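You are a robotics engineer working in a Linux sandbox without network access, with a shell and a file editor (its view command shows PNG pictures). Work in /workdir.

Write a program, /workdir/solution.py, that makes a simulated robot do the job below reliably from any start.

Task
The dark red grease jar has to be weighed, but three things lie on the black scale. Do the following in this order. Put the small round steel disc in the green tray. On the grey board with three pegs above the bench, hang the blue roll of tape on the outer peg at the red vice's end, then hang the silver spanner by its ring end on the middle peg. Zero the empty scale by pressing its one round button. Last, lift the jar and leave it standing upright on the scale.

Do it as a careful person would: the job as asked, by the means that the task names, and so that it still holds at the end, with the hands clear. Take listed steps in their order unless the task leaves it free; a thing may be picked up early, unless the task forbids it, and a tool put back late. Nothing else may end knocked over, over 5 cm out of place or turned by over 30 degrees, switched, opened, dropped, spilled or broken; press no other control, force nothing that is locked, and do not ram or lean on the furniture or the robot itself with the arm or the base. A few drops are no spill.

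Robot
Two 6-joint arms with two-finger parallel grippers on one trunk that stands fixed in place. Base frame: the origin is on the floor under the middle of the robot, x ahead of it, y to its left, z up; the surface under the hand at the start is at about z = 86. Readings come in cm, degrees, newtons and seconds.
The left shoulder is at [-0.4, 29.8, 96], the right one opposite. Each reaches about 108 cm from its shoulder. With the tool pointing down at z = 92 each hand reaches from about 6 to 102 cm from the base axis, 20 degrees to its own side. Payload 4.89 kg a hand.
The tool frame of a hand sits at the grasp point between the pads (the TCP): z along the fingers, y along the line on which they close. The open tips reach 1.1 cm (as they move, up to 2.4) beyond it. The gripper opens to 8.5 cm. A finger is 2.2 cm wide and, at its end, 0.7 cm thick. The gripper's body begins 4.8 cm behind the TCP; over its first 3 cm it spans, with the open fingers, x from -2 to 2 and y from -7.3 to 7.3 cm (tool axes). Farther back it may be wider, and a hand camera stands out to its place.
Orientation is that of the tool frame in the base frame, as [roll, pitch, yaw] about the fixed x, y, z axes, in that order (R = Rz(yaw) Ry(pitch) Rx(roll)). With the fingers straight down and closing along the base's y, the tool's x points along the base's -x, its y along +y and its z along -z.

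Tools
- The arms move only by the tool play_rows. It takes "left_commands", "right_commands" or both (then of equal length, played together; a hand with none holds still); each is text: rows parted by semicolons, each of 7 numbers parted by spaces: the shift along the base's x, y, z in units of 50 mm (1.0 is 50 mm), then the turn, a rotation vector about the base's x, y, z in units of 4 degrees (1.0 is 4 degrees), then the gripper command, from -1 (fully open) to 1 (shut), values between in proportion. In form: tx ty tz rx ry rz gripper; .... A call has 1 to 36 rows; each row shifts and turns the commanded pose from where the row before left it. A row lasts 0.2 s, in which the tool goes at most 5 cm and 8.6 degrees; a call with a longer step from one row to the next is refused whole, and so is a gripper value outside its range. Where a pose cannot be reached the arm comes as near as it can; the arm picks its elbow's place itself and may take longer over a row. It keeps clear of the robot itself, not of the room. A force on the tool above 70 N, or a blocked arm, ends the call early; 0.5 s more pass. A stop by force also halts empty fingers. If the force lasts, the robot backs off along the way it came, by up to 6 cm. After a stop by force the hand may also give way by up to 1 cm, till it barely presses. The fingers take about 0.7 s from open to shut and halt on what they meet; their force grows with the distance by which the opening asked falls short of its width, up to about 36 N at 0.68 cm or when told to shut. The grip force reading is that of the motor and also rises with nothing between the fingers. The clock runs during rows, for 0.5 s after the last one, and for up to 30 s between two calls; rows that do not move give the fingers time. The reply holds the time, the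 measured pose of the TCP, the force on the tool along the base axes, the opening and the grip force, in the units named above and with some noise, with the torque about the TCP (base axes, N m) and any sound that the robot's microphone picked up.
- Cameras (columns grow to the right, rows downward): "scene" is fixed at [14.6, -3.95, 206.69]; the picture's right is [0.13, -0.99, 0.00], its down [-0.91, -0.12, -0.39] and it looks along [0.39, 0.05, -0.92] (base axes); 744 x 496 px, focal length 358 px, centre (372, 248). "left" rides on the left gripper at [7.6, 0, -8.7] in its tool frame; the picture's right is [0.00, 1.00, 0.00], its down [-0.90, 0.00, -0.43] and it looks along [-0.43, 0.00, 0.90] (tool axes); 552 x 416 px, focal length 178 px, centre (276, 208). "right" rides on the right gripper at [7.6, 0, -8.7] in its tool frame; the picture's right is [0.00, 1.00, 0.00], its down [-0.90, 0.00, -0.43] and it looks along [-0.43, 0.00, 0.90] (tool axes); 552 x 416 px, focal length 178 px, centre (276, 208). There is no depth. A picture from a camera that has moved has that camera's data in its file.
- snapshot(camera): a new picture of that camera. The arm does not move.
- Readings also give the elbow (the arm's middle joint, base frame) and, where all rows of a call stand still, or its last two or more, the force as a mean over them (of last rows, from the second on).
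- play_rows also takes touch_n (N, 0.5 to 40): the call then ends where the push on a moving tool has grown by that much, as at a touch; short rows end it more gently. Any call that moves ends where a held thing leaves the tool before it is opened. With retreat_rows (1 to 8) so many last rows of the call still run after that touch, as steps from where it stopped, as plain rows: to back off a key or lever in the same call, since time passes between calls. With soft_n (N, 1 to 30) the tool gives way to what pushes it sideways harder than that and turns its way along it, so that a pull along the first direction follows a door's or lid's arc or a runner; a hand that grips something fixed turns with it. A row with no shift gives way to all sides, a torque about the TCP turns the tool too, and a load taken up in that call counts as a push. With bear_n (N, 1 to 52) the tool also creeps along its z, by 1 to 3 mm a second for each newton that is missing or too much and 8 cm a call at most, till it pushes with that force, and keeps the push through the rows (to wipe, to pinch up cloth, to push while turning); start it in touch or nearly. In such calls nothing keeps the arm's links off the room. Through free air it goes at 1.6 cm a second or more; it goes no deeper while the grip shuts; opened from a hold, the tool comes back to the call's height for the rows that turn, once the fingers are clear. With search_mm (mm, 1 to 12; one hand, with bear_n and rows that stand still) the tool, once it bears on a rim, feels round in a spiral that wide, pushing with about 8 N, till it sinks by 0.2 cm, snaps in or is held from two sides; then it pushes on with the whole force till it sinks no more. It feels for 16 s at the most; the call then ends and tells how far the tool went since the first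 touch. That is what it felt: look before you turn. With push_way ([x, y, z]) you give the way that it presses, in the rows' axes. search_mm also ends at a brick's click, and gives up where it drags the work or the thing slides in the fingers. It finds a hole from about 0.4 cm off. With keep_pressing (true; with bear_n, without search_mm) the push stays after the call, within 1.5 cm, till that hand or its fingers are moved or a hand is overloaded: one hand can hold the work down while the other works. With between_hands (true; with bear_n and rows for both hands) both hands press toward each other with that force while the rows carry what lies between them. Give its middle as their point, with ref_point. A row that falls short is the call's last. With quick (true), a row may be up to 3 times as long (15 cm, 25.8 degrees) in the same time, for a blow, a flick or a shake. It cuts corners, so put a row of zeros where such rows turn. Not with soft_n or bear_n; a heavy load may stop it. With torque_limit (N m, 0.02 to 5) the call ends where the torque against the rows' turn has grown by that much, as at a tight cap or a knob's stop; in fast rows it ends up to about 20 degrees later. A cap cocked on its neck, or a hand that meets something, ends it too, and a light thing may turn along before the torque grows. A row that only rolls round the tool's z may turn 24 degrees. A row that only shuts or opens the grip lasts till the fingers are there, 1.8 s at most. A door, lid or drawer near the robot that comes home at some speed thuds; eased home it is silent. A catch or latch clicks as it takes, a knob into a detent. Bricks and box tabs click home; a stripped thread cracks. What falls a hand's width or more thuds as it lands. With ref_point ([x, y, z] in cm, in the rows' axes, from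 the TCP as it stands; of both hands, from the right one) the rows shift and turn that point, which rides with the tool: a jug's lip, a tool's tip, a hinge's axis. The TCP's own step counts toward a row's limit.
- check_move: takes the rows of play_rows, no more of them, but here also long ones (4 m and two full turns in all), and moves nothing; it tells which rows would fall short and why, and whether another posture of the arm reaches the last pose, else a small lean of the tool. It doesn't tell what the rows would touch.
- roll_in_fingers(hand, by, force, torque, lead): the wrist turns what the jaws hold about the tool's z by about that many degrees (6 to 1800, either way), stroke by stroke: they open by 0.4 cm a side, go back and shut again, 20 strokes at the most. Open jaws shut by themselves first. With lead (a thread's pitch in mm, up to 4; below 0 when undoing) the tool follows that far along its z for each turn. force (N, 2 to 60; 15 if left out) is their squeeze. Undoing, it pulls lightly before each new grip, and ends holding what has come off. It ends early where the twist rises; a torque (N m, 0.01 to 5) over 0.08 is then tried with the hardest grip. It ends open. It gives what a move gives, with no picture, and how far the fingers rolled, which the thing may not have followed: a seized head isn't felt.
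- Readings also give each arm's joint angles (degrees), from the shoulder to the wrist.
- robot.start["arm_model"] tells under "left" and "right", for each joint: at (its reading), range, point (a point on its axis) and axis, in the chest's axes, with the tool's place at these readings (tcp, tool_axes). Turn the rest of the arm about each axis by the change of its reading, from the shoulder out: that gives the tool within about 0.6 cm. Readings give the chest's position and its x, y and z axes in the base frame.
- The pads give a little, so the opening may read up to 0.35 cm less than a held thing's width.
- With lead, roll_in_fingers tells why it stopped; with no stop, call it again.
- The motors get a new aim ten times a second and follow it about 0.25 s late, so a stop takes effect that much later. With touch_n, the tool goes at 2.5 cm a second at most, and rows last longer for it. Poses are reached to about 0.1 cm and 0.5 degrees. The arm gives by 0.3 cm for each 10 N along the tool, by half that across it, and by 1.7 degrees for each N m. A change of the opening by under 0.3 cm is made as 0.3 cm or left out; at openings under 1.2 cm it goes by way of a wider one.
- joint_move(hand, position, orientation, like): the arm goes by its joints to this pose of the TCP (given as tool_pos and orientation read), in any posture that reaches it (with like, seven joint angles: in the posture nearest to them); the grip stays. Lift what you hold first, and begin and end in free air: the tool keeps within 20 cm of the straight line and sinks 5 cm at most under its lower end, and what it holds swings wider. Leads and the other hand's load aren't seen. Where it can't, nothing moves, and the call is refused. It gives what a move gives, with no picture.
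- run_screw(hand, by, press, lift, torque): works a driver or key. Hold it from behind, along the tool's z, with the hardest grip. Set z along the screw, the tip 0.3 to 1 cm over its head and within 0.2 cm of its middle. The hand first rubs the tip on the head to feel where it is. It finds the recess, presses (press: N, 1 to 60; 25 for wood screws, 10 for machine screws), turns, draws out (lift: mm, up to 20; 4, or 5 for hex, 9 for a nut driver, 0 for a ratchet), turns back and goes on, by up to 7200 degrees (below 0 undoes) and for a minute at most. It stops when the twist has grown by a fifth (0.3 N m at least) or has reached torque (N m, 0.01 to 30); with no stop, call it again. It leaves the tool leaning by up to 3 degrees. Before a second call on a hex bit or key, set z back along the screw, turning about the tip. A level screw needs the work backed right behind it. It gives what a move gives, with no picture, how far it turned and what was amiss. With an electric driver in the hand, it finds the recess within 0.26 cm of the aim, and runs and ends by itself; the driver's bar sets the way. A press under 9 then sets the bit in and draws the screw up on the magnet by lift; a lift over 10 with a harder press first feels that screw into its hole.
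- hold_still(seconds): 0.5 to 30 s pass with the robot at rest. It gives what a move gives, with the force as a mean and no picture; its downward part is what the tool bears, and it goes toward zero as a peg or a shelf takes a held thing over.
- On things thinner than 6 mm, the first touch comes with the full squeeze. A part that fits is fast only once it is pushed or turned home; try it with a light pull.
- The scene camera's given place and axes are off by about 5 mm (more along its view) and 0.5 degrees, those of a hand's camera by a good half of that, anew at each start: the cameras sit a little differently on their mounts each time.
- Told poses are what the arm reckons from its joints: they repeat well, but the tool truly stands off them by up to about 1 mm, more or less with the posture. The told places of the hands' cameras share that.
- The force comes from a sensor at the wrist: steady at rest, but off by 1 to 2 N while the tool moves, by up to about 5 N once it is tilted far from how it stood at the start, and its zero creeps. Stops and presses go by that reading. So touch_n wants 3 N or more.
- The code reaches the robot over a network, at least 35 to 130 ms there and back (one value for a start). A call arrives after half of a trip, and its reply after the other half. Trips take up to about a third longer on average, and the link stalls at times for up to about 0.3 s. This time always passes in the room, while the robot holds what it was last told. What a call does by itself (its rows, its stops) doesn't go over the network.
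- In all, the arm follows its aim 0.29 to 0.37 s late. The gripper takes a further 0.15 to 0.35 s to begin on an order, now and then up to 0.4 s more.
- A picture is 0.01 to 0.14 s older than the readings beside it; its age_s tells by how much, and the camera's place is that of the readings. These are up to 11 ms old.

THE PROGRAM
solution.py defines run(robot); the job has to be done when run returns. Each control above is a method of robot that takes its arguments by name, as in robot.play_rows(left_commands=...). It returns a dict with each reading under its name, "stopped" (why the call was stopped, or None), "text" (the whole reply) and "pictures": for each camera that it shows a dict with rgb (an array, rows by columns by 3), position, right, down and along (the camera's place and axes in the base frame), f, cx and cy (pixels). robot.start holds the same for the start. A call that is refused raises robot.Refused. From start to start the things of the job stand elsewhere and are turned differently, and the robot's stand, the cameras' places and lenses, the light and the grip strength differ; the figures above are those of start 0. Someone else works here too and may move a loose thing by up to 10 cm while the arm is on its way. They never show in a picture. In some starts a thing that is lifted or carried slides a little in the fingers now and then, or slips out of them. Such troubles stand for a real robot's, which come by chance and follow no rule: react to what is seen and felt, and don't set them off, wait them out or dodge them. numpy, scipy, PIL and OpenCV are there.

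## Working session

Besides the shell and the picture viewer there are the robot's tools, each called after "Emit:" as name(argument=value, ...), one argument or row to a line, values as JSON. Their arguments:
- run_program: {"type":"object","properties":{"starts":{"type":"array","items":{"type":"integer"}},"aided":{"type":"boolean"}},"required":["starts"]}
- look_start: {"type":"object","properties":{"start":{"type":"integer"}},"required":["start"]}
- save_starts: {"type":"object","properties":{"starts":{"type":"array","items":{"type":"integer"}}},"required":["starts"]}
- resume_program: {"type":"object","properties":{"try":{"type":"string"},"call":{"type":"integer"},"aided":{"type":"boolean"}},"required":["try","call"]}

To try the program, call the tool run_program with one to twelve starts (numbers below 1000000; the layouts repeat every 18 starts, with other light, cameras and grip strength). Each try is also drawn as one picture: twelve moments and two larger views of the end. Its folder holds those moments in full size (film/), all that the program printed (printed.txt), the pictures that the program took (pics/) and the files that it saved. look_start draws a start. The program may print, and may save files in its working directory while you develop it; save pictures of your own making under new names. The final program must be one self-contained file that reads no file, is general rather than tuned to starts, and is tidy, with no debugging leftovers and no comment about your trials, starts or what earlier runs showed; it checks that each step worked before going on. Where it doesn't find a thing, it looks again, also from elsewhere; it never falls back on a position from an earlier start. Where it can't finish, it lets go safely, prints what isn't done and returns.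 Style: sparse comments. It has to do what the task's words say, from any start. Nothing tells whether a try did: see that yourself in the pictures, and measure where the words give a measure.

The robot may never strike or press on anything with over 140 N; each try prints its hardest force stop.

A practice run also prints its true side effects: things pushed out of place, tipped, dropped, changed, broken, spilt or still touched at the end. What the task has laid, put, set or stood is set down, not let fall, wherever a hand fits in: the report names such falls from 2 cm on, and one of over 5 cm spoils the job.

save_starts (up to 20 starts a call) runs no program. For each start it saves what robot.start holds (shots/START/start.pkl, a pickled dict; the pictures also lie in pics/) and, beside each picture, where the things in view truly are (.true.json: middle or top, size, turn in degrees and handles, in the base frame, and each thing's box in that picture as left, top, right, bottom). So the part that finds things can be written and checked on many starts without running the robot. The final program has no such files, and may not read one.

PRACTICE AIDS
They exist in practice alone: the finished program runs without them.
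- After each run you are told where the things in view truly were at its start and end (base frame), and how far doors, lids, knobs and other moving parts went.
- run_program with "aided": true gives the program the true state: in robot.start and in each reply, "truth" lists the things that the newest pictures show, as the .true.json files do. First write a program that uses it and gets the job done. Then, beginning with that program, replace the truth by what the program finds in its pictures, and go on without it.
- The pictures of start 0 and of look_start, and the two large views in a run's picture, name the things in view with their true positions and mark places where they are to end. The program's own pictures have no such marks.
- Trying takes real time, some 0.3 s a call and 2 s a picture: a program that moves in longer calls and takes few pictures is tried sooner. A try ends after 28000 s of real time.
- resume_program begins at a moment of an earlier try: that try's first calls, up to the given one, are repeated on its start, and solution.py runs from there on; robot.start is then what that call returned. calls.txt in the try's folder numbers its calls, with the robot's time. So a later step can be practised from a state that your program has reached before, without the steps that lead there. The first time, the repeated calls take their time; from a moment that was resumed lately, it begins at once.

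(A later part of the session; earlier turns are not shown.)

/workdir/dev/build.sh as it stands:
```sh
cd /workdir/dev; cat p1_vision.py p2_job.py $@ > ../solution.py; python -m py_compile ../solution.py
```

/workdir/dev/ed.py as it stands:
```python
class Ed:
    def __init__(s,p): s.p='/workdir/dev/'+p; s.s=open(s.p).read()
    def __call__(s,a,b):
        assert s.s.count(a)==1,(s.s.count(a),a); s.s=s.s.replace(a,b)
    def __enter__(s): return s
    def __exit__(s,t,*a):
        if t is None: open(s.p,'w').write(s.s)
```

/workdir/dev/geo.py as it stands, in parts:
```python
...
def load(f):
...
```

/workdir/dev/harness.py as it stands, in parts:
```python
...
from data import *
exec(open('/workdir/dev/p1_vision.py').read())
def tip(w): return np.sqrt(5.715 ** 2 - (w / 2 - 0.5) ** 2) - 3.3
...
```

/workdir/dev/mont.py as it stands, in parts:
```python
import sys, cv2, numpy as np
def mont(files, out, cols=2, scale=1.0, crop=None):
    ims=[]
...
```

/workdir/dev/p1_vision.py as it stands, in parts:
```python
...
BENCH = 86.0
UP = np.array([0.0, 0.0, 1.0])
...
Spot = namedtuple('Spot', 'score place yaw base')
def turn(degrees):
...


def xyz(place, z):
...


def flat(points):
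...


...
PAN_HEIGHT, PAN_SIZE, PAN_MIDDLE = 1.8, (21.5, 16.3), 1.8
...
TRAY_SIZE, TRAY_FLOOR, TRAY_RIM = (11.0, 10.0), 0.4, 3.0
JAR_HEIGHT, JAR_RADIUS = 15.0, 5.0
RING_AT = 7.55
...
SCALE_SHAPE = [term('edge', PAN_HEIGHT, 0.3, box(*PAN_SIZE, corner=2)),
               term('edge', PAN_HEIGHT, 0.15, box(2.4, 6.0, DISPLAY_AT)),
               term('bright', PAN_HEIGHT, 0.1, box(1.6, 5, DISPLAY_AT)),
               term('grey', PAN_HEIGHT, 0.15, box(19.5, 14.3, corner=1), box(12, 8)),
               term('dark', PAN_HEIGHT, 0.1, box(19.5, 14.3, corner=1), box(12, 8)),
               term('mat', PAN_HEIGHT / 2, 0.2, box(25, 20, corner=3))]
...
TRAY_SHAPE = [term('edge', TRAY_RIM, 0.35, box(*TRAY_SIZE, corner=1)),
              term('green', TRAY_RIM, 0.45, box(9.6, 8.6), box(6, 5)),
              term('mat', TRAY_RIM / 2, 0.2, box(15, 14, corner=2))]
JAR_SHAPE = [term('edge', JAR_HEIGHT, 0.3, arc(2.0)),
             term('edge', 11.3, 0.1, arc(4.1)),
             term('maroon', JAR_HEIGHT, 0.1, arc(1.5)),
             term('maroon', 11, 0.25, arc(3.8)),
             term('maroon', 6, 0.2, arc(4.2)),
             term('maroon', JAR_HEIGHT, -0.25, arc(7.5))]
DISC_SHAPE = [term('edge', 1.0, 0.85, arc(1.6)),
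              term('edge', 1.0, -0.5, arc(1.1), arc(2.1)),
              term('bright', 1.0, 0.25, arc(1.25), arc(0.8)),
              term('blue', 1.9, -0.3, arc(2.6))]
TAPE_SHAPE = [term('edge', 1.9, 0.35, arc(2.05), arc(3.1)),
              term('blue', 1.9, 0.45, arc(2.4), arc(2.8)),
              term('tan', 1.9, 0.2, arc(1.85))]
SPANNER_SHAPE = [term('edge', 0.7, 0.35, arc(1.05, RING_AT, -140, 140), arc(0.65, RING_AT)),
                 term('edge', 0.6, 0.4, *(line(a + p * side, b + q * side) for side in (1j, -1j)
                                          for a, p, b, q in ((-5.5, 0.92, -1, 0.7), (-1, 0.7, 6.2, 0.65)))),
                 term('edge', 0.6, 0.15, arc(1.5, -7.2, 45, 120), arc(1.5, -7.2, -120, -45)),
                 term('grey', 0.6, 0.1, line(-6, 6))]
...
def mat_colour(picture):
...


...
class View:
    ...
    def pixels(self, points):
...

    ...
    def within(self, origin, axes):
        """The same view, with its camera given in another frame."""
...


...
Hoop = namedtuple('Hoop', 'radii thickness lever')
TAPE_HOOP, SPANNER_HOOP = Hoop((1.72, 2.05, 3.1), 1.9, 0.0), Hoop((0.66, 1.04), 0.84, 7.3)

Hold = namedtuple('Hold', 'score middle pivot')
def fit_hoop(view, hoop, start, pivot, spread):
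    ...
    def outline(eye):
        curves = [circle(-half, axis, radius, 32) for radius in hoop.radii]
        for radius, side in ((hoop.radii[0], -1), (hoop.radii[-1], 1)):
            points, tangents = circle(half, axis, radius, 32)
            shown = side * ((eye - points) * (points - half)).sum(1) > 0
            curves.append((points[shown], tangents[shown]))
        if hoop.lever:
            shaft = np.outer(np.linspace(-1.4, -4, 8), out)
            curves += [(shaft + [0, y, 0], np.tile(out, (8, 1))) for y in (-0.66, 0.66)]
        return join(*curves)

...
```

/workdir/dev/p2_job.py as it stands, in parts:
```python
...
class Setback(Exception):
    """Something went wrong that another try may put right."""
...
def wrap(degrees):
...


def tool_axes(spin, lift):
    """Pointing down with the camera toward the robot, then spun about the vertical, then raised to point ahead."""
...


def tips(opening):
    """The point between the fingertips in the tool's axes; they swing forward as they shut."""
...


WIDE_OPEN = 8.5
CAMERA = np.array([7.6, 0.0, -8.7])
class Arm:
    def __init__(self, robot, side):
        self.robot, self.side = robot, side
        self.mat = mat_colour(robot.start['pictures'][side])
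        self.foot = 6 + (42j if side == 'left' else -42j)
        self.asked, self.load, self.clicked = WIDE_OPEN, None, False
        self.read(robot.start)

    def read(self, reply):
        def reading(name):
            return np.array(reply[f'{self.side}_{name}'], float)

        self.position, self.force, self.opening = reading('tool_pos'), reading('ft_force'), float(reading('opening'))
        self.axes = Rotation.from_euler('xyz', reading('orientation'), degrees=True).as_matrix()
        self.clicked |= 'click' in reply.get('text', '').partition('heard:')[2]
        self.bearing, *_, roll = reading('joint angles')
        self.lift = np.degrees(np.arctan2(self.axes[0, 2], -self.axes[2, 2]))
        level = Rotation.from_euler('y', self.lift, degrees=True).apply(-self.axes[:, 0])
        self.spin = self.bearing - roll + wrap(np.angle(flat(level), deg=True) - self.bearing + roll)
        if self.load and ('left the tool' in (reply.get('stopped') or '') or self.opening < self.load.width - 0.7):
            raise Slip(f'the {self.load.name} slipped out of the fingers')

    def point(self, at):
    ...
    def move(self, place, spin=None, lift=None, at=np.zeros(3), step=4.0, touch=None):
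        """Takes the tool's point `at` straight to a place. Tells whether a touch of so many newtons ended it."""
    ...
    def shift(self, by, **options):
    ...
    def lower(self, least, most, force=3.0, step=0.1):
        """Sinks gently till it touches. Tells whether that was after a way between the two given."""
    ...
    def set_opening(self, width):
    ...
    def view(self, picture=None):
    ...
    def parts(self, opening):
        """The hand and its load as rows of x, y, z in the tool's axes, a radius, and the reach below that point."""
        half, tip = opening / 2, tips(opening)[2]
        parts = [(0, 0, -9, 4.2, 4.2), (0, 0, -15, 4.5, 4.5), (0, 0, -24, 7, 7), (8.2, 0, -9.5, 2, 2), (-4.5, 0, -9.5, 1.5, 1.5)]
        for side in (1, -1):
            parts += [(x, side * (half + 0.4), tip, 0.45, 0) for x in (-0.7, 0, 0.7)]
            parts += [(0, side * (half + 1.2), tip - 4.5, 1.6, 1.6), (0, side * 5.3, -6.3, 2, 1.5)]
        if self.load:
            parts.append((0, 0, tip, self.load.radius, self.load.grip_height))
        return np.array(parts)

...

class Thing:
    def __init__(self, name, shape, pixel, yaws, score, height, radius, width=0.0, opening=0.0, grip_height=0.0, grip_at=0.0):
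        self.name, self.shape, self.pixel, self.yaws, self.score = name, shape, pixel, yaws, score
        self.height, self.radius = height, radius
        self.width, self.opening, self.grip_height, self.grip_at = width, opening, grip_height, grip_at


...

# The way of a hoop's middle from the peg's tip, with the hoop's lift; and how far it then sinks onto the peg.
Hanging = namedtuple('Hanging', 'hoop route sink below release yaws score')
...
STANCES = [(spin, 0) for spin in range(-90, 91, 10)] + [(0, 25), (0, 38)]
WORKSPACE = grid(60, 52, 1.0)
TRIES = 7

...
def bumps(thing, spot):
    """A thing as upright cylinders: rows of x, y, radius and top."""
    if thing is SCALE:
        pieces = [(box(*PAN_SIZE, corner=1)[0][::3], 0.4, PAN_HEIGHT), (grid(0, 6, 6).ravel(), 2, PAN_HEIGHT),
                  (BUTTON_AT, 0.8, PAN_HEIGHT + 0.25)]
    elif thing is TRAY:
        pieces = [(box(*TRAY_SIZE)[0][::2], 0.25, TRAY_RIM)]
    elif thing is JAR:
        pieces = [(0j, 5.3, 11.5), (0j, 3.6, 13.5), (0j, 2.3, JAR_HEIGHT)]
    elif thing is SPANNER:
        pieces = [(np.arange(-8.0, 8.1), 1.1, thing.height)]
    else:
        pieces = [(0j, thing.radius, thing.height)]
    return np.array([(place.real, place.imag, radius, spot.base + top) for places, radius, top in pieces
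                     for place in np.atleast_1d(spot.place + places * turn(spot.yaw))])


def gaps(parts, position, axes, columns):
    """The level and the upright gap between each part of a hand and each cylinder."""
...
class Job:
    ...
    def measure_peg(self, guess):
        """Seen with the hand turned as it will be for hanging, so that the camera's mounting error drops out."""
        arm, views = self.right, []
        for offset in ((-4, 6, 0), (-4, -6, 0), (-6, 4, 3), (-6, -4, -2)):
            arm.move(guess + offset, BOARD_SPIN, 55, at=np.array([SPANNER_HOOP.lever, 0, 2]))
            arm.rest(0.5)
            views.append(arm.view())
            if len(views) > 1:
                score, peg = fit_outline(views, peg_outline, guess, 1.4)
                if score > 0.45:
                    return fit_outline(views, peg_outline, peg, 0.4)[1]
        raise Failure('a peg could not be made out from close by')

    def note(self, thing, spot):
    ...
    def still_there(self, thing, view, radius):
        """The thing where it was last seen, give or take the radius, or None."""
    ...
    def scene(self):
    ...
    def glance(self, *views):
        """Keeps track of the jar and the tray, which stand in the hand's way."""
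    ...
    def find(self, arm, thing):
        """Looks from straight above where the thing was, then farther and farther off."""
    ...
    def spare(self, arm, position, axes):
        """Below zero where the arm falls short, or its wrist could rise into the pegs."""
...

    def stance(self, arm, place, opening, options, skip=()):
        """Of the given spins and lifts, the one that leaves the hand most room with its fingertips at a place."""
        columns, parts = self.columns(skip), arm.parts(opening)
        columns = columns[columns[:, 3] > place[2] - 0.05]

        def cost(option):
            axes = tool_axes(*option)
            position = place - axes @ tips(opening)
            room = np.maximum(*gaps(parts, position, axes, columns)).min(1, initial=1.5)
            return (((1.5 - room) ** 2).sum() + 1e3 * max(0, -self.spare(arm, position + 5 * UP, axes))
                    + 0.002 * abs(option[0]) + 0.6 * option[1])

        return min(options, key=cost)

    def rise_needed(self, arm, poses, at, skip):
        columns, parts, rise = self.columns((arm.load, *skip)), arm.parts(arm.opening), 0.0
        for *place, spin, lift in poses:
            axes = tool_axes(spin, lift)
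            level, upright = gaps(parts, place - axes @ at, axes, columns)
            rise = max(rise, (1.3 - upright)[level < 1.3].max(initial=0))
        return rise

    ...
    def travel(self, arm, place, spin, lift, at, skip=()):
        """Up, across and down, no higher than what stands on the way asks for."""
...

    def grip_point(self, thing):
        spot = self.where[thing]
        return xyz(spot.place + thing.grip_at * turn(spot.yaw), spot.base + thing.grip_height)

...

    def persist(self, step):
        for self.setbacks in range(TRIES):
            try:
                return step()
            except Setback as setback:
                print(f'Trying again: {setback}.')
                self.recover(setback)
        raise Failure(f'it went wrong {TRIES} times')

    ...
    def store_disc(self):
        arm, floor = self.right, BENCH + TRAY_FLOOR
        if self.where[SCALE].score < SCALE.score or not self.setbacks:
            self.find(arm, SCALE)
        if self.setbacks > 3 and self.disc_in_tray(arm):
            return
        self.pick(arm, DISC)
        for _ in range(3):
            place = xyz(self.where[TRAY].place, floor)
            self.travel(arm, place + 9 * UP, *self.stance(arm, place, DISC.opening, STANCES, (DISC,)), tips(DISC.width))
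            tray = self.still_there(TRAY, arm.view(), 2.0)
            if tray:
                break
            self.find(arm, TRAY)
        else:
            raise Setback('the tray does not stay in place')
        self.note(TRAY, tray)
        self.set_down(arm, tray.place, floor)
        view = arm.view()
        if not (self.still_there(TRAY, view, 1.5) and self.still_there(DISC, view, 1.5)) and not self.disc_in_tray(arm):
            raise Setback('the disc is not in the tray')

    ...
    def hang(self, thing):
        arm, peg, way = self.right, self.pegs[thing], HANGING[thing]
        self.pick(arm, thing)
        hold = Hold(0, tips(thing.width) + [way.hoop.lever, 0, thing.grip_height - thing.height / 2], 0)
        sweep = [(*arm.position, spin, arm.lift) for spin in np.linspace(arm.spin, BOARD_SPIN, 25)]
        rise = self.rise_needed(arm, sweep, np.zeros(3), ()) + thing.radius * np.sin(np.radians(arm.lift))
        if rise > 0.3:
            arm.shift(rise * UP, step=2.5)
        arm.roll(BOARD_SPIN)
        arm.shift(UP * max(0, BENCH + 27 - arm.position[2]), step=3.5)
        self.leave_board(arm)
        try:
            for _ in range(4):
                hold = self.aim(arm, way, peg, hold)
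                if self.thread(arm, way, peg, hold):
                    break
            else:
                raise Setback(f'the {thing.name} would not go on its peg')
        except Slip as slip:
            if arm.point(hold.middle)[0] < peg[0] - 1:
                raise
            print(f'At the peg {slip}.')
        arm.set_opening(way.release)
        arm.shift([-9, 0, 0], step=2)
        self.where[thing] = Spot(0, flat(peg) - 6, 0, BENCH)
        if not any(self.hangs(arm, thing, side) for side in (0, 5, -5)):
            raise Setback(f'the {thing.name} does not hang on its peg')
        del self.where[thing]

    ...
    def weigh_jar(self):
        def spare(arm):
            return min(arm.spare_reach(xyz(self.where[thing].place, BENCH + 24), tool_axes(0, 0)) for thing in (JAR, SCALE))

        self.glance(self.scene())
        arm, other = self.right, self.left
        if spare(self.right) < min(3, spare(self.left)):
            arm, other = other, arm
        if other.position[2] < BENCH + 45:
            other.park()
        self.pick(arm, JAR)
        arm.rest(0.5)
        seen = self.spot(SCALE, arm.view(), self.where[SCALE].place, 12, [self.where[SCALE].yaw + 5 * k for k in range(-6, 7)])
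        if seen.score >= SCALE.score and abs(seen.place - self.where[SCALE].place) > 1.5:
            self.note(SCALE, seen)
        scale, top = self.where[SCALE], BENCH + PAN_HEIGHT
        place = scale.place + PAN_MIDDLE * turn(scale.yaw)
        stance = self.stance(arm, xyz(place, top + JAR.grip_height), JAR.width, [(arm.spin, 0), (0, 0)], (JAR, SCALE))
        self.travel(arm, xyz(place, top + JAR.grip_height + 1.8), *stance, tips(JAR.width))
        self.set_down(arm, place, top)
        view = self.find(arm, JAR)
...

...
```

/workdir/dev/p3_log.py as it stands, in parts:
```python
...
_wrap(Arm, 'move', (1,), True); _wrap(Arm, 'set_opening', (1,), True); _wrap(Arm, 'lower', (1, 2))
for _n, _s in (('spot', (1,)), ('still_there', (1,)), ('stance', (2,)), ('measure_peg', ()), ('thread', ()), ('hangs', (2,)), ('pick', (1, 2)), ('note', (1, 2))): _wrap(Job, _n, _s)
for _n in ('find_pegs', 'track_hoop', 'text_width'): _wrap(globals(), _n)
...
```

```bash
cd /workdir; cp dev/p2_job.py dev/p2_job_v1.py; python3 - <<'E'
import sys; sys.path.insert(0,'/workdir/dev')
from ed import Ed
with Ed('p1_vision.py') as rep:
    rep("Hoop((0.66, 1.04), 0.84, 7.3)","Hoop((0.68, 1.07), 0.84, 3.75)")
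    rep("np.linspace(-1.4, -4, 8)","np.linspace(-1.3, -2.2, 6)")
    rep("np.tile(out, (8, 1))","np.tile(out, (6, 1))")
with Ed('p2_job.py') as rep:
    rep("self.asked, self.load, self.clicked = WIDE_OPEN, None, False","self.asked, self.load, self.grip, self.clicked = WIDE_OPEN, None, None, False")
    rep("self.opening < self.load.width - 0.7","self.opening < self.grip.width - 0.6")
    rep("""            parts.append((0, 0, tip, self.load.radius, self.load.grip_height))
""","""            parts += [(x - self.grip.offset, 0, tip + self.grip.height, self.load.radius, 0) for x in self.load.spine]
""")
    a=rep.s.index("class Thing:"); b=rep.s.index("# The way of a hoop's middle")
    rep.s=rep.s[:a]+'''# The fingertips' height over the thing's underside, and their offset along it from its middle.
Grip = namedtuple('Grip', 'width opening height offset')


class Thing:
    def __init__(self, name, shape, pixel, yaws, score, height, radius=0.0, grip=None, spine=(0.0,)):
        self.name, self.shape, self.pixel, self.yaws, self.score = name, shape, pixel, yaws, score
        self.height, self.radius, self.grip, self.spine = height, radius, grip, np.array(spine)


SCALE = Thing('scale', SCALE_SHAPE, 0.22, range(-180, 180, 6), 0.54, PAN_HEIGHT)
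TRAY = Thing('tray', TRAY_SHAPE, 0.25, range(0, 180, 8), 0.58, TRAY_RIM)
JAR = Thing('jar', JAR_SHAPE, 0.16, (0,), 0.52, JAR_HEIGHT, JAR_RADIUS, Grip(4.0, 7.0, 13.5, 0))
DISC = Thing('disc', DISC_SHAPE, 0.13, (0,), 0.72, 1.0, 1.6, Grip(3.17, 4.8, 0.1, 0))
TAPE = Thing('tape', TAPE_SHAPE, 0.13, (0,), 0.6, 1.9, 3.1, Grip(6.1, 7.8, 0.15, 0))
SPANNER = Thing('spanner', SPANNER_SHAPE, 0.14, range(-180, 180, 3), 0.55, 0.9, 1.2, Grip(1.34, 3.2, 0, 0), np.linspace(-7.5, 7.5, 11))
DEEP_GRIP = Grip(1.34, 3.2, 0.35 - PAN_HEIGHT, RING_AT - SPANNER_HOOP.lever)

'''+rep.s[b:]
    rep("""    elif thing is SPANNER:
        pieces = [(np.arange(-8.0, 8.1), 1.1, thing.height)]
    else:
        pieces = [(0j, thing.radius, thing.height)]
""","""    else:
        pieces = [(thing.spine, thing.radius, thing.height)]
""")
    rep("at=np.array([SPANNER_HOOP.lever, 0, 2]))","at=CAMERA + 10.7 * UP)")
    a=rep.s.index("    def stance(self"); b=rep.s.index("    def rise_needed")
    rep.s=rep.s[:a]+'''    def crowding(self, arm, place, spin, lift, opening, columns):
        """How little room the hand has with its fingertips at a place."""
        axes = tool_axes(spin, lift)
        position = place - axes @ tips(opening)
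        room = np.maximum(*gaps(arm.parts(opening), position, axes, columns[columns[:, 3] > place[2] - 0.05])).min(1, initial=1.5)
        return ((1.5 - room) ** 2).sum() + 1e3 * max(0, -self.spare(arm, position + 5 * UP, axes))

    def stance(self, arm, place, opening, options, skip=()):
        """Of the given spins and lifts, the one that leaves the hand most room."""
        columns = self.columns(skip)
        return min(options, key=lambda option: self.crowding(arm, place, *option, opening, columns)
                   + 0.002 * abs(option[0]) + 0.6 * option[1])

'''+rep.s[b:]
    a=rep.s.index("    def grip_point(self"); b=rep.s.index("    def persist(self")
    rep.s=rep.s[:a]+'''    def grip_point(self, thing, grip):
        spot = self.where[thing]
        return xyz(spot.place + grip.offset * turn(spot.yaw), spot.base + grip.height)

    def ring_spin(self, arm, yaw):
        """With the spanner's ring under the camera, within the wrist's range."""
        return arm.bearing + np.clip(wrap(yaw + 180 - arm.bearing), -170, 170)

    def stances(self, arm, thing):
        return [(self.ring_spin(arm, self.where[thing].yaw), lift) for lift in (0, 15, 25)] if thing is SPANNER else STANCES

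    def pick(self, arm, thing):
        self.glance(self.find(arm, thing), self.scene())
        self.grasp(arm, thing, thing.grip)

    def grasp(self, arm, thing, grip):
        """Comes down in stages, looking at each whether the thing is still there, and shuts the fingers on it."""
        place, to_surface = self.grip_point(thing, grip), abs(grip.height) < 0.5
        spin, lift = self.stance(arm, place, grip.opening, self.stances(arm, thing), (thing,))
        arm.set_opening(grip.opening)
        at, above = tips(grip.opening if to_surface else grip.width), thing.height - grip.height + 1.0
        self.travel(arm, place + (above + 3.5) * UP, spin, lift, at)
        for leeway, height in ((1.4, above), (0.6, 0.6 * to_surface)):
            seen = self.still_there(thing, arm.view(), leeway)
            if seen is None:
                raise Setback(f'the {thing.name} has moved')
            self.note(thing, seen)
            if thing is not JAR:
                place = self.grip_point(thing, grip)
            if thing is SPANNER:
                spin += np.clip(wrap(seen.yaw + 180 - spin), -4, 4)
            if arm.move(place + height * UP, spin, lift, at, step=0.3, touch=6):
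                raise Setback(f'the hand met something over the {thing.name}')
        if to_surface:
            if not arm.lower(-0.1 - 0.03 * lift, 1.6):
                raise Setback(f'the fingers did not find the surface beside the {thing.name}')
            arm.shift(UP * (grip.height + (tips(grip.width) - at)[2]))
        arm.set_opening(0)
        if abs(arm.opening - grip.width) > 0.3:
            arm.set_opening(grip.opening)
            raise Setback(f'the fingers missed the {thing.name}')
        arm.load, arm.grip = thing, grip

    def set_down(self, arm, place, surface):
        thing, grip = arm.load, arm.grip
        at = tips(grip.width)
        hover = min(arm.point(at)[2], surface + grip.height + 1.8)
        if (arm.move(xyz(place + grip.offset * turn(arm.spin + 180), hover), at=at, step=0.4, touch=8)
                or not arm.lower(-0.1, 2.7, force=5 if thing is JAR else 3)):
            arm.shift(3 * UP, step=1)
            raise Setback(f'the {thing.name} did not come to rest where it should')
        self.where[thing] = Spot(0, place, arm.spin + 180 if thing is SPANNER else 0, surface)
        arm.set_opening(grip.opening - 0.3)
        arm.shift((9 if thing is DISC else 5.5) * UP, step=2)

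    def put_back(self, arm):
        """Sets the held thing down where it came from."""
        thing, grip = arm.load, arm.grip
        place, spot = self.grip_point(thing, grip), self.where[thing]
        stance = self.stance(arm, place, grip.opening, self.stances(arm, thing), (thing,))
        self.travel(arm, place + 4 * UP, *stance, tips(grip.width))
        self.set_down(arm, spot.place, spot.base)

    def take_spanner_deep(self, arm):
        """Slides its ring end out over the scale's edge, where the fingers can reach well past the thin shaft."""
        scale, columns = self.where[SCALE], self.columns((SCALE, SPANNER))
        ledges = [(along + side * 1j * PAN_SIZE[1] / 2, side * 90) for side in (1, -1) for along in np.arange(-3, 7.1)]
        ledges += [(PAN_SIZE[0] / 2 + 1j * along, 0) for along in np.arange(-5, 5.1)]
        ledges = [(scale.place + (edge - 1.45 * turn(yaw)) * turn(scale.yaw), scale.yaw + yaw) for edge, yaw in ledges]

        def cost(ledge):
            place, spin = ledge[0], self.ring_spin(arm, ledge[1])
            return (sum(self.crowding(arm, xyz(place + out * turn(ledge[1]), BENCH + height), spin, 0, 3.2, columns)
                        for out, height in ((0, PAN_HEIGHT), (DEEP_GRIP.offset, 0.5)))
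                    + 0.1 * abs(place - self.where[SPANNER].place) + 0.01 * abs(spin - arm.spin) + abs(wrap(ledge[1] + 180 - spin)))

        place, yaw = min(ledges, key=cost)
        on_pan = self.where[SPANNER].base > BENCH
        arm.shift((0.4 if on_pan else 3) * UP, step=1)
        self.travel(arm, xyz(place, BENCH + PAN_HEIGHT + (0.4 if on_pan else 1.8)), self.ring_spin(arm, yaw), 0,
                    tips(SPANNER.grip.width), (SCALE,) * on_pan)
        self.set_down(arm, place, BENCH + PAN_HEIGHT)
        self.grasp(arm, SPANNER, DEEP_GRIP)

    def recover(self, setback):
        """Leaves the hands empty and free."""
        for arm in self.arms:
            if arm.load and not isinstance(setback, Slip):
                with contextlib.suppress(Setback):
                    self.put_back(arm)
            if arm.load:
                self.where[arm.load] = Spot(0, flat(arm.point(tips(0))), 0, BENCH)
                arm.set_opening(arm.grip.opening)
            if arm.lift < 45 and arm.position[2] < BENCH + 25:
                arm.shift(5 * UP, step=1.5)

'''+rep.s[b:]
    rep("""        self.pick(arm, DISC)
""","""        self.pick(arm, DISC)
        arm.shift(3 * UP, step=1)
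""")
    rep("DISC.opening, STANCES, (DISC,)), tips(DISC.width))","DISC.grip.opening, STANCES, (DISC,)), tips(DISC.grip.width))")
    rep("""        hold = Hold(0, tips(thing.width) + [way.hoop.lever, 0, thing.grip_height - thing.height / 2], 0)
""","""        if thing is SPANNER:
            self.take_spanner_deep(arm)
        arm.shift(3 * UP, step=1)
        hold = Hold(0, tips(arm.grip.width) + [way.hoop.lever, 0, arm.grip.height - thing.height / 2], 0)
""")
    rep("""        rise = self.rise_needed(arm, sweep, np.zeros(3), ()) + thing.radius * np.sin(np.radians(arm.lift))
""","""        rise = self.rise_needed(arm, sweep, np.zeros(3), ())
""")
    rep("""        arm.shift([-9, 0, 0], step=2)
""","""        arm.shift([-10, 0, -2 * (thing is SPANNER)], step=2)
""")
    rep("""        self.pick(arm, JAR)
""","""        self.pick(arm, JAR)
        arm.shift(3.6 * UP, step=1)
""")
    rep("""        stance = self.stance(arm, xyz(place, top + JAR.grip_height), JAR.width, [(arm.spin, 0), (0, 0)], (JAR, SCALE))
        self.travel(arm, xyz(place, top + JAR.grip_height + 1.8), *stance, tips(JAR.width))
""","""        stance = self.stance(arm, xyz(place, top + JAR.grip.height), JAR.grip.width, [(arm.spin, 0), (0, 0)], (JAR, SCALE))
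        self.travel(arm, xyz(place, top + JAR.grip.height + 1.8), *stance, tips(JAR.grip.width))
""")
    rep("TRIES = 7","TRIES = 9")
with Ed('p3_log.py') as rep:
    rep("('pick', (1, 2))","('grasp', (1, 2))")
E
sh dev/build.sh p3_log.py; grep -n "\.width\|\.opening\|grip_height\|grip_at\|spanner_spin" dev/p2_job.py | grep -v "grip\.\|self.opening\|arm.opening"
```

```text
(no output)
```

Emit:
run_program(
  starts=[35,38,25,26],
  aided=true,
)

```text
start 35: the program ran to its end; ended at 284 s after 183 calls; force stops 0; side effects: none; picture: runs/013_start35/film.png
truly, at the start (base frame, cm): steel setting disc middle [36.4, -14.0, 88.3], turned -90.0 degrees; green pass tray middle [76.6, -14.8, 87.5], turned 10.0 degrees; insulating tape middle [36.3, -7.3, 88.7], turned -174.0 degrees; right peg top [98.0, -12.0, 132.3], turned -90.0 degrees; spanner middle [46.9, -10.9, 88.2], turned -83.0 degrees; middle peg top [98.0, 4.0, 132.3], turned -90.0 degrees; parts scale tare button middle [29.5, -15.5, 87.9], slid to -0.0 (shut 0.0, open 0.2); grease jar middle [43.7, 15.0, 93.5], turned 75.0 degrees; parts scale pan top [39.9, -10.0, 87.8], turned -90.0 degrees
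truly, at the end (base frame, cm): steel setting disc middle [76.6, -14.8, 86.9], turned -130.0 degrees; green pass tray middle [76.6, -14.8, 87.5], turned 10.0 degrees; insulating tape middle [97.3, -12.1, 130.6], turned 83.0 degrees; right peg top [98.0, -12.0, 132.3], turned -90.0 degrees; spanner middle [96.3, 4.0, 124.1], turned 156.0 degrees; middle peg top [98.0, 4.0, 132.3], turned -90.0 degrees; parts scale tare button middle [29.5, -15.5, 87.9], slid to -0.0 (shut 0.0, open 0.2); grease jar middle [39.9, -10.0, 95.3], turned 80.0 degrees; parts scale pan top [39.9, -10.0, 87.8], turned -90.0 degrees
truly, parts that move: parts scale tare button slides from 0 (shut) to 2 (open) mm: -0 at the start, -0 to 1.2 on the way, -0 at the end; gauge plunger slides from 0 (shut) to 40 (open) mm: -0 at the start, -0 to -0 on the way, -0 at the end; hand valve lever turns from -20 (shut) to 20 (open) degrees: -20 at the start, -20 to -20 on the way, -20 at the end; throttle knob turns from -90 (shut) to 90 (open) degrees: 90 at the start, 90 to 90 on the way, 90 at the end; test cylinder rod slides from 0 (shut) to 60 (open) mm: 0 at the start, 0 to 0 on the way, 0 at the end; vice jaw slides from 0 (shut) to 80 (open) mm: -0 at the start, -0 to -0 on the way, -0 at the end; vice screw bar turns from 0 (shut) to 200 (open) degrees: -0 at the start, -0 to -0 on the way, -0 at the end
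Done.
sim 284 s, cpu 10 s

start 38: the program ran to its end; ended at 286 s after 183 calls; force stops 0; side effects: none; picture: runs/013_start38/film.png
truly, at the start (base frame, cm): steel setting disc middle [27.1, -12.9, 88.3], turned 27.0 degrees; green pass tray middle [61.1, -10.7, 87.5], turned 78.0 degrees; insulating tape middle [27.2, -5.3, 88.7], turned -27.0 degrees; right peg top [93.0, -12.0, 132.3], turned -90.0 degrees; spanner middle [36.8, -10.0, 88.2], turned -90.0 degrees; middle peg top [93.0, 4.0, 132.3], turned -90.0 degrees; parts scale tare button middle [21.9, -15.5, 87.9], slid to -0.0 (shut 0.0, open 0.2); grease jar middle [48.6, 11.1, 93.5], turned 132.0 degrees; parts scale pan top [32.3, -10.0, 87.8], turned -90.0 degrees
truly, at the end (base frame, cm): steel setting disc middle [60.9, -10.6, 86.9], turned 51.0 degrees; green pass tray middle [61.1, -10.7, 87.5], turned 78.0 degrees; insulating tape middle [92.6, -12.0, 130.6], turned 90.0 degrees; right peg top [93.0, -12.0, 132.3], turned -90.0 degrees; spanner middle [92.6, 4.0, 124.0], turned -175.0 degrees; middle peg top [93.0, 4.0, 132.3], turned -90.0 degrees; parts scale tare button middle [21.9, -15.5, 87.9], slid to -0.0 (shut 0.0, open 0.2); grease jar middle [32.2, -9.8, 95.3], turned 132.0 degrees; parts scale pan top [32.3, -10.0, 87.8], turned -90.0 degrees
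truly, parts that move: parts scale tare button slides from 0 (shut) to 2 (open) mm: -0 at the start, -0 to 1.4 on the way, -0 at the end; gauge plunger slides from 0 (shut) to 40 (open) mm: -0 at the start, -0 to -0 on the way, -0 at the end; hand valve lever turns from -20 (shut) to 20 (open) degrees: -20 at the start, -20 to -20 on the way, -20 at the end; throttle knob turns from -90 (shut) to 90 (open) degrees: 90 at the start, 90 to 90 on the way, 90 at the end; test cylinder rod slides from 0 (shut) to 60 (open) mm: 0 at the start, 0 to 0 on the way, 0 at the end; vice jaw slides from 0 (shut) to 80 (open) mm: -0 at the start, -0 to -0 on the way, -0 at the end; vice screw bar turns from 0 (shut) to 200 (open) degrees: -0 at the start, -0 to -0 on the way, -0 at the end
Done.
sim 286 s, cpu 10 s

start 25: the program ran to its end; ended at 291 s after 190 calls; force stops 0; side effects: none; picture: runs/013_start25/film.png
truly, at the start (base frame, cm): steel setting disc middle [31.4, -17.8, 88.3], turned -159.0 degrees; green pass tray middle [57.4, -17.4, 87.5], turned 133.0 degrees; insulating tape middle [30.6, -11.0, 88.7], turned -90.0 degrees; right peg top [93.0, -17.0, 132.3], turned -90.0 degrees; spanner middle [39.1, -16.5, 88.2], turned 103.0 degrees; middle peg top [93.0, -1.0, 132.3], turned -90.0 degrees; parts scale tare button middle [23.7, -20.5, 87.9], slid to -0.0 (shut 0.0, open 0.2); grease jar middle [37.0, 1.0, 93.5], turned 82.0 degrees; parts scale pan top [34.1, -15.0, 87.8], turned -90.0 degrees
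truly, at the end (base frame, cm): steel setting disc middle [57.1, -17.7, 86.9], turned -91.0 degrees; green pass tray middle [57.4, -17.4, 87.5], turned 133.0 degrees; insulating tape middle [92.5, -17.0, 130.6], turned 91.0 degrees; right peg top [93.0, -17.0, 132.3], turned -90.0 degrees; spanner middle [93.0, -1.0, 124.0], turned 173.0 degrees; middle peg top [93.0, -1.0, 132.3], turned -90.0 degrees; parts scale tare button middle [23.7, -20.5, 87.9], slid to -0.0 (shut 0.0, open 0.2); grease jar middle [33.8, -14.7, 95.3], turned 82.0 degrees; parts scale pan top [34.1, -15.0, 87.8], turned -90.0 degrees
truly, parts that move: parts scale tare button slides from 0 (shut) to 2 (open) mm: -0 at the start, -0 to 1.3 on the way, -0 at the end; gauge plunger slides from 0 (shut) to 40 (open) mm: -0 at the start, -0 to -0 on the way, -0 at the end; hand valve lever turns from -20 (shut) to 20 (open) degrees: -20 at the start, -20 to -20 on the way, -20 at the end; throttle knob turns from -90 (shut) to 90 (open) degrees: 90 at the start, 90 to 90 on the way, 90 at the end; test cylinder rod slides from 0 (shut) to 60 (open) mm: 0 at the start, 0 to 0 on the way, 0 at the end; vice jaw slides from 0 (shut) to 80 (open) mm: -0 at the start, -0 to -0 on the way, -0 at the end; vice screw bar turns from 0 (shut) to 200 (open) degrees: -0 at the start, -0 to -0 on the way, -0 at the end
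Trying again: the disc has moved.
Done.
sim 291 s, cpu 11 s

start 26: the program ran to its end; ended at 302 s after 196 calls; force stops 0; side effects: none; picture: runs/013_start26/film.png
truly, at the start (base frame, cm): steel setting disc middle [54.9, -14.1, 88.3], turned -12.0 degrees; green pass tray middle [92.5, -11.8, 87.5], turned -110.0 degrees; insulating tape middle [52.5, -4.3, 88.7], turned -16.0 degrees; right peg top [98.0, -12.0, 132.3], turned -90.0 degrees; spanner middle [64.1, -10.0, 88.2], turned -90.0 degrees; middle peg top [98.0, 4.0, 132.3], turned -90.0 degrees; parts scale tare button middle [49.2, -15.5, 87.9], slid to -0.0 (shut 0.0, open 0.2); grease jar middle [51.1, 15.2, 93.5], turned -14.0 degrees; parts scale pan top [59.6, -10.0, 87.8], turned -90.0 degrees
truly, at the end (base frame, cm): steel setting disc middle [91.6, -11.8, 86.9], turned -14.0 degrees; green pass tray middle [92.5, -11.8, 87.5], turned -110.0 degrees; insulating tape middle [97.5, -12.1, 130.6], turned 92.0 degrees; right peg top [98.0, -12.0, 132.3], turned -90.0 degrees; spanner middle [96.7, 3.8, 124.1], turned -128.0 degrees; middle peg top [98.0, 4.0, 132.3], turned -90.0 degrees; parts scale tare button middle [49.2, -15.5, 87.9], slid to -0.0 (shut 0.0, open 0.2); grease jar middle [59.4, -9.9, 95.3], turned -14.0 degrees; parts scale pan top [59.6, -10.0, 87.8], turned -90.0 degrees
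truly, parts that move: parts scale tare button slides from 0 (shut) to 2 (open) mm: -0 at the start, -0 to 1.4 on the way, -0 at the end; gauge plunger slides from 0 (shut) to 40 (open) mm: -0 at the start, -0 to -0 on the way, -0 at the end; hand valve lever turns from -20 (shut) to 20 (open) degrees: -20 at the start, -20 to -20 on the way, -20 at the end; throttle knob turns from -90 (shut) to 90 (open) degrees: 90 at the start, 90 to 90 on the way, 90 at the end; test cylinder rod slides from 0 (shut) to 60 (open) mm: 0 at the start, 0 to 0 on the way, 0 at the end; vice jaw slides from 0 (shut) to 80 (open) mm: -0 at the start, -0 to -0 on the way, -0 at the end; vice screw bar turns from 0 (shut) to 200 (open) degrees: -0 at the start, -0 to -0 on the way, -0 at the end
Trying again: the disc has moved.
Done.
sim 302 s, cpu 10 s
```

```bash
cd /workdir; sed -n '/grasp right spanner/,/hangs spanner/p' runs/013_start35/log.txt | grep -v " note \|PIC" | cut -c1-132 | awk '/HELD/{h=$5" "$6" "$7; next} {print $0, h; h=""}'; for s in 38 25 26; do sed -n '/grasp right spanner/,/hangs spanner/p' runs/013_start$s/log.txt | grep  "track\|seated\|match\|stance"; grep "HELD spanner" runs/013_start$s/log.txt | tail -1; done
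```

```text
103 160.8 grasp right spanner -> None  
104 161.7 move [46.81 -11.07 90.64] -> False pos [46.80 -11.06 90.63] sp -83 li 0 F [ 0.4 -0.2 -0.8] op 1.37 [0.15 0.12 2.03]
105 163.4 move [37.12 -3.30 88.22] -> False pos [37.06 -3.33 90.65] sp -90 li 0 F [ 0.3 -0.4 -0.7] op 1.37 [0.22 0.13 2.05]
106 164.2 move [37.12 -3.30 88.24] t8 -> False pos [37.15 -3.25 90.61] sp -90 li 0 F [ 0.4 -0.4 -0.6] op 1.37 [0.15 0.06 2.01]
107 166.2 move [37.15 -3.25 87.91] t3 -> True pos [37.15 -3.25 90.21] sp -90 li 0 F [ 0.  -0.3 -0.4] op 1.37 [0.15 0.05 2.01]
107 166.2 lower -0.10 2.70 -> True  
108 167.5 set_opening 2.90 -> None pos [37.15 -3.25 90.21] sp -90 li -0 F [0.1 0.1 0.3] op 2.88 
109 168.8 move [37.15 -3.25 95.71] -> False pos [37.13 -3.28 95.74] sp -90 li -0 F [ 0.1  0.3 -0.2] op 2.88 
109 168.8 stance [37.12 0.50 86.35] -> [-90.00 0]  
110 170.2 set_opening 3.20 -> None pos [37.11 -3.28 95.73] sp -90 li -0 F [-0.1 -0.2 -0.6] op 3.19 
111 171.1 move [37.12 0.50 93.32] -> False pos [37.13 0.50 95.70] sp -90 li 0 F [-0.4 -0.1  0.1] op 3.19 
112 171.1 still_there spanner -> [0.76 (37.06 -2.92) 89.96 87.80]  
113 174.5 move [37.07 0.88 89.70] t6 -> False pos [37.07 0.88 92.08] sp -90 li 0 F [-0.4 -0.2  0.4] op 3.19 
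114 174.5 still_there spanner -> [0.73 (37.04 -3.03) 89.67 87.80]  
115 177.7 move [37.06 0.77 86.35] t6 -> False pos [37.03 0.70 88.65] sp -90 li 0 F [-0.4  0.5  0.4] op 3.19 
116 179.2 set_opening 0 -> None pos [37.03 0.70 88.66] sp -90 li 0 F [-0.4  0.5  0.3] op 1.29 
116 179.2 grasp right spanner -> None  
117 180.7 move [37.03 0.70 91.66] -> False pos [37.06 0.72 91.73] sp -90 li 0 F [ 0.3 -0.2 -1. ] op 1.29 [-3.82 0.16 0.65]
118 182.4 move [37.06 0.72 103.25] -> False pos [37.00 0.72 103.29] sp -90 li 0 F [-0.2 -0.3 -1. ] op 1.29 [-3.82 0.12 0.58]
120 187.2 move [37.03 0.76 113.00] -> False pos [37.02 0.72 112.94] sp 173 li -0 F [ 0.1  0.  -0.7] op 1.29 [-3.74 0.09 0.65]
121 191.4 TEXT None ['right hand out of reach, approached as far as the arm can: row 17 (row 17: joint 3 at its end (1 is at the sho 
121 191.4 move [91.05 9.14 133.55] -> False pos [84.68 8.87 129.33] sp 173 li 51 F [-1.1 -1.7 -1.5] op 1.29 [-3.87 0.12 0.85]
122 191.4 track_hoop -> [0.48 [3.57 -0.14 0.77] -4]  
123 193.8 move [92.55 4.14 133.55] -> False pos [89.96 4.43 131.00] sp 173 li 59 F [-2.  -0.7 -1.2] op 1.29 [-3.84 0.10 0.81]
124 193.8 track_hoop -> [0.37 [3.68 -0.10 0.61] 0]  
125 195.1 TEXT None ['right hand out of reach, approached as far as the arm can: row 1 (row 1: joint 3 at its end (1 is at the shoul 
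125 195.1 move [92.55 4.14 133.55] -> False pos [89.96 4.30 130.85] sp 173 li 58 F [-1.5 -1.4 -1.5] op 1.29 [-3.93 0.08 0.80]
126 196.9 move [93.06 4.14 133.19] t12 -> False pos [89.84 4.17 130.46] sp 173 li 57 F [-1.8 -1.9 -1. ] op 1.29 [-3.87 0.07 0.80]
127 197.8 TEXT None ['right hand out of reach, approached as far as the arm can: row 1 (row 1: joint 3 at its end (1 is at the shoul 
127 197.8 move [93.57 4.14 132.83] t12 -> False pos [89.84 4.18 130.47] sp 173 li 57 F [-1.9 -1.7 -1. ] op 1.29 [-3.88 0.08 0.80]
128 198.9 TEXT None ['right hand out of reach, approached as far as the arm can: row 2 (row 2: joint 3 at its end (1 is at the shoul 
128 198.9 move [94.08 4.14 132.47] t12 -> False pos [89.92 4.11 130.34] sp 173 li 57 F [-2.1 -1.4 -1.7] op 1.29 [-3.84 0.10 0.80]
129 200.2 TEXT None ['right hand out of reach, approached as far as the arm can: row 3 (row 3: joint 3 at its end (1 is at the shoul 
129 200.2 move [94.59 4.14 132.11] t12 -> False pos [90.06 4.06 130.02] sp 173 li 57 F [-1.8 -1.3 -1.5] op 1.29 [-3.85 0.05 0.76]
130 203.4 move [94.94 4.14 131.89] t12 -> False pos [92.61 4.40 128.81] sp 173 li 64 F [1.9 1.2 2.4] op 1.29 [-3.87 0.15 1.03]
131 204.7 move [95.29 4.21 131.77] t12 -> False pos [93.69 4.63 128.59] sp 173 li 72 F [-2.4 -1.6 -1.6] op 1.29 [-3.90 0.10 0.97]
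132 205.9 move [95.66 4.21 131.74] t12 -> False pos [94.23 4.57 128.28] sp 173 li 77 F [-1.8 -2.6 -1.3] op 1.29 [-3.88 0.16 0.95]
133 207.2 move [96.04 4.21 131.72] t12 -> False pos [94.98 4.55 128.13] sp 173 li 82 F [-2.  -1.8 -1.2] op 1.29 [-3.84 0.12 1.05]
134 208.6 move [96.64 4.21 131.72] t12 -> False pos [95.47 4.49 128.09] sp 173 li 83 F [-2.1 -1.3 -1.7] op 1.29 [-3.90 0.09 1.06]
135 209.5 TEXT None ['right hand out of reach, approached as far as the arm can: row 1 (row 1: joint 3 at its end (1 is at the shoul 
135 209.5 move [97.24 4.21 131.72] t12 -> False pos [95.46 4.47 128.11] sp 173 li 83 F [-2.3 -1.4 -2. ] op 1.29 [-3.83 0.16 0.96]
136 210.7 TEXT None ['right hand out of reach, approached as far as the arm can: row 2 (row 2: joint 3 at its end (1 is at the shoul 
136 210.7 move [97.84 4.21 131.72] t12 -> False pos [95.47 4.35 128.12] sp 173 li 84 F [-0.8 -0.6  1.3] op 1.29 [-3.85 0.11 0.97]
137 210.7 seated [0.34 [3.49 -0.15 0.89] 0] 
138 212.0 move [95.47 4.35 126.92] t3 -> True pos [95.46 4.34 128.12] sp 173 li 84 F [-1.9  0.1 -0.3] op 1.29 [-3.86 0.12 0.95]
138 212.0 lower -0.30 1.20 -> True  
138 212.0 thread -> True  
139 213.3 set_opening 3.50 -> None pos [95.47 4.33 128.12] sp 173 li 84 F [-1.7 -1.2 -1.1] op 3.47 
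140 215.2 move [85.47 4.33 126.12] -> False pos [85.50 4.31 126.14] sp 173 li 84 F [-1.3 -1.2 -0.7] op 3.47 
141 215.2 match [0.57 (-8.00 0.23) -1.35 -4.50] 
141 215.2 hangs spanner -> True  
109 169.2 stance [36.51 0.57 86.35] -> [-90.17 0] 
122 191.6 track_hoop -> [0.46 [3.64 0.12 0.68] -4] 
124 193.8 track_hoop -> [0.38 [3.69 0.13 0.62] -4] 
137 209.8 seated [0.31 [3.71 0.10 0.53] -4]
141 215.5 match [0.54 (-7.93 -0.06) 0.80 -4.50]
138 212.1 HELD spanner [-3.93 0.04 0.88] op 1.29
117 177.6 stance [39.11 -25.15 86.35] -> [90.68 0] 
129 197.7 track_hoop -> [0.47 [3.79 0.07 0.34] -4] 
131 200.0 track_hoop -> [0.40 [3.87 0.07 0.23] -4] 
144 216.1 seated [0.28 [3.77 0.04 0.50] -4]
148 221.7 match [0.51 (-8.06 0.34) -2.03 -4.50]
145 218.4 HELD spanner [-3.91 0.11 0.75] op 1.27
123 184.4 stance [59.89 -0.03 86.35] -> [-92.21 0] 
136 206.3 track_hoop -> [0.49 [3.86 -0.12 0.29] -4] 
138 208.9 track_hoop -> [0.38 [3.86 -0.11 0.31] -4] 
151 226.0 seated [0.32 [3.69 -0.08 0.64] -4]
155 230.7 match [0.49 (-8.35 0.22) -1.09 -4.50]
152 227.5 HELD spanner [-3.75 0.10 0.75] op 1.28
```

```bash
cd /workdir; cat > dev/pics.py <<'E'
"""python dev/pics.py run n n n ... -> /tmp/a.png (PIC numbers of the log)"""
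import sys,glob; sys.path.insert(0,'/workdir/dev')
from mont import mont
def files(run): return sorted(f for f in glob.glob(f'/workdir/runs/{run}/pics/*.png') if '/000_' not in f)
if __name__=='__main__':
    al=files(sys.argv[1]); ns=[int(a) for a in sys.argv[2:]]
    mont([al[n-1] for n in ns],'/tmp/a.png',3 if len(ns)>4 else 2, 0.8 if len(ns)>4 else 1)
E
n=$(sed -n '/grasp right spanner/,/hangs spanner/p' runs/013_start35/log.txt | grep PIC | awk '{print $4}'); echo $n; python3 dev/pics.py 013_start35 $n
```

```text
29 30 31 32 33 34
```

View /tmp/a.png

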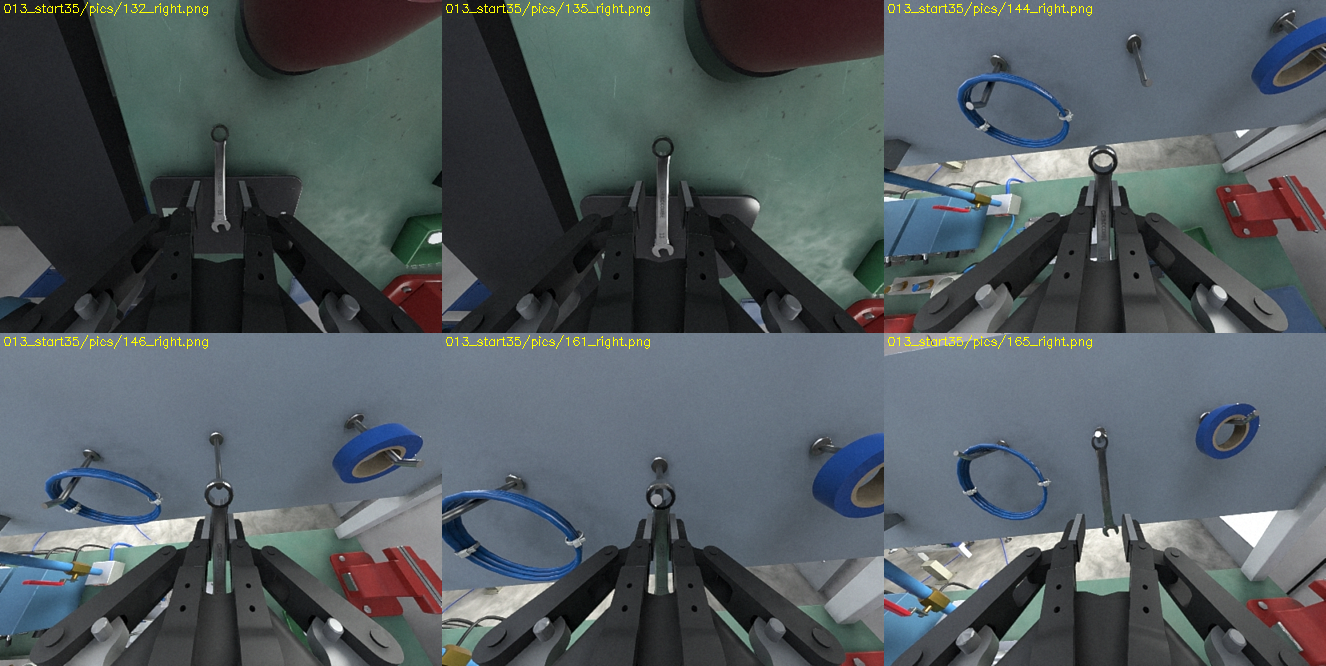

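```bash
cd /workdir; cat dev/geo.py | sed -n 1,8p; cat runs/013_start35/pics/146_right.json; cat > dev/ringdata.py <<'E'
import sys,re,glob,json; sys.path.insert(0,'/workdir/dev')
import numpy as np
from PIL import Image
exec(open('/workdir/dev/p1_vision.py').read()); exec(open('/workdir/dev/p2_job.py').read())
from pics import files
def picture(f):
    j=json.load(open(f[:-4]+'.json')); j['rgb']=np.array(Image.open(f).convert('RGB'))
    return j
class Fake(Arm):
    def __init__(s,mat): s.mat=mat; s.side='right'
CAM_AXES=np.array([[-0.9026,0,-0.4305],[0,1,0],[-0.4305,0,0.9026]])
def hand_view(run,n,opening):
    f=files(run)[n-1]; p=picture(f); a=Fake(mat_colour(picture(f'/workdir/runs/{run}/pics/000_right.png')))
    A=np.array([p['down'],p['right'],p['along']]); a.axes=A.T@CAM_AXES; a.position=np.array(p['position'])-a.axes@CAMERA; a.opening=opening
    return a,a.view(p)
def ring_shots(pat):
    for d in sorted(glob.glob('/workdir/runs/'+pat)):
        run=d.split('/')[-1]; L=open(d+'/log.txt').read().split('\n'); held=None; pic=None; thing=None
        for l in L:
            w=l.replace('[',' ').replace(']',' ').split()
            if len(w)<4: continue
            if w[2]=='grasp': thing=w[4]; held=None
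            if w[2]=='HELD': held=np.array(w[4:7],float)
            if w[2]=='PIC': pic=int(w[3])
            if w[2] in('track_hoop','seated') and thing=='spanner':
                a,v=hand_view(run,pic,1.3); yield run,pic,w[2],v.within(a.position,a.axes),held
E
python3 - <<'E'
import sys; sys.path.insert(0,'/workdir/dev')
from ringdata import *
out=[]
for run,pic,kind,v,held in ring_shots('013_*'):
    c=v.pixels(np.array([3.7,0,0.7])).astype(int); S=7
    im=np.clip(v.rgb[c[0]-30:c[0]+34,c[1]-30:c[1]+30]*110,0,255).astype(np.uint8)
    out.append(cv2.resize(im,None,fx=3.6,fy=3.6,interpolation=cv2.INTER_CUBIC))
Image.fromarray(np.vstack([np.hstack(out[:6]),np.hstack(out[6:])])).save('/tmp/a.png')
E
```

```text
import pickle, cv2, numpy as np, json, glob
def load(f):
    o=pickle.load(open(f,'rb')); return list(o['pictures'].values())[0]
def loadpng(f):
    p=json.load(open(f[:-4]+'.json'))
    for k in ('position','right','down','along'): p[k]=np.array(p[k],float)
    p['rgb']=cv2.imread(f)[:,:,::-1].copy(); return p
def proj(p,X):
{"position": [86.43, 3.45, 141.91], "right": [-0.062, -0.9923, -0.1073], "down": [-0.828, 0.1111, -0.5496], "along": [0.5573, 0.0548, -0.8285], "f": 178.5, "cx": 276.0, "cy": 208.0, "age_s": 0.093}
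```

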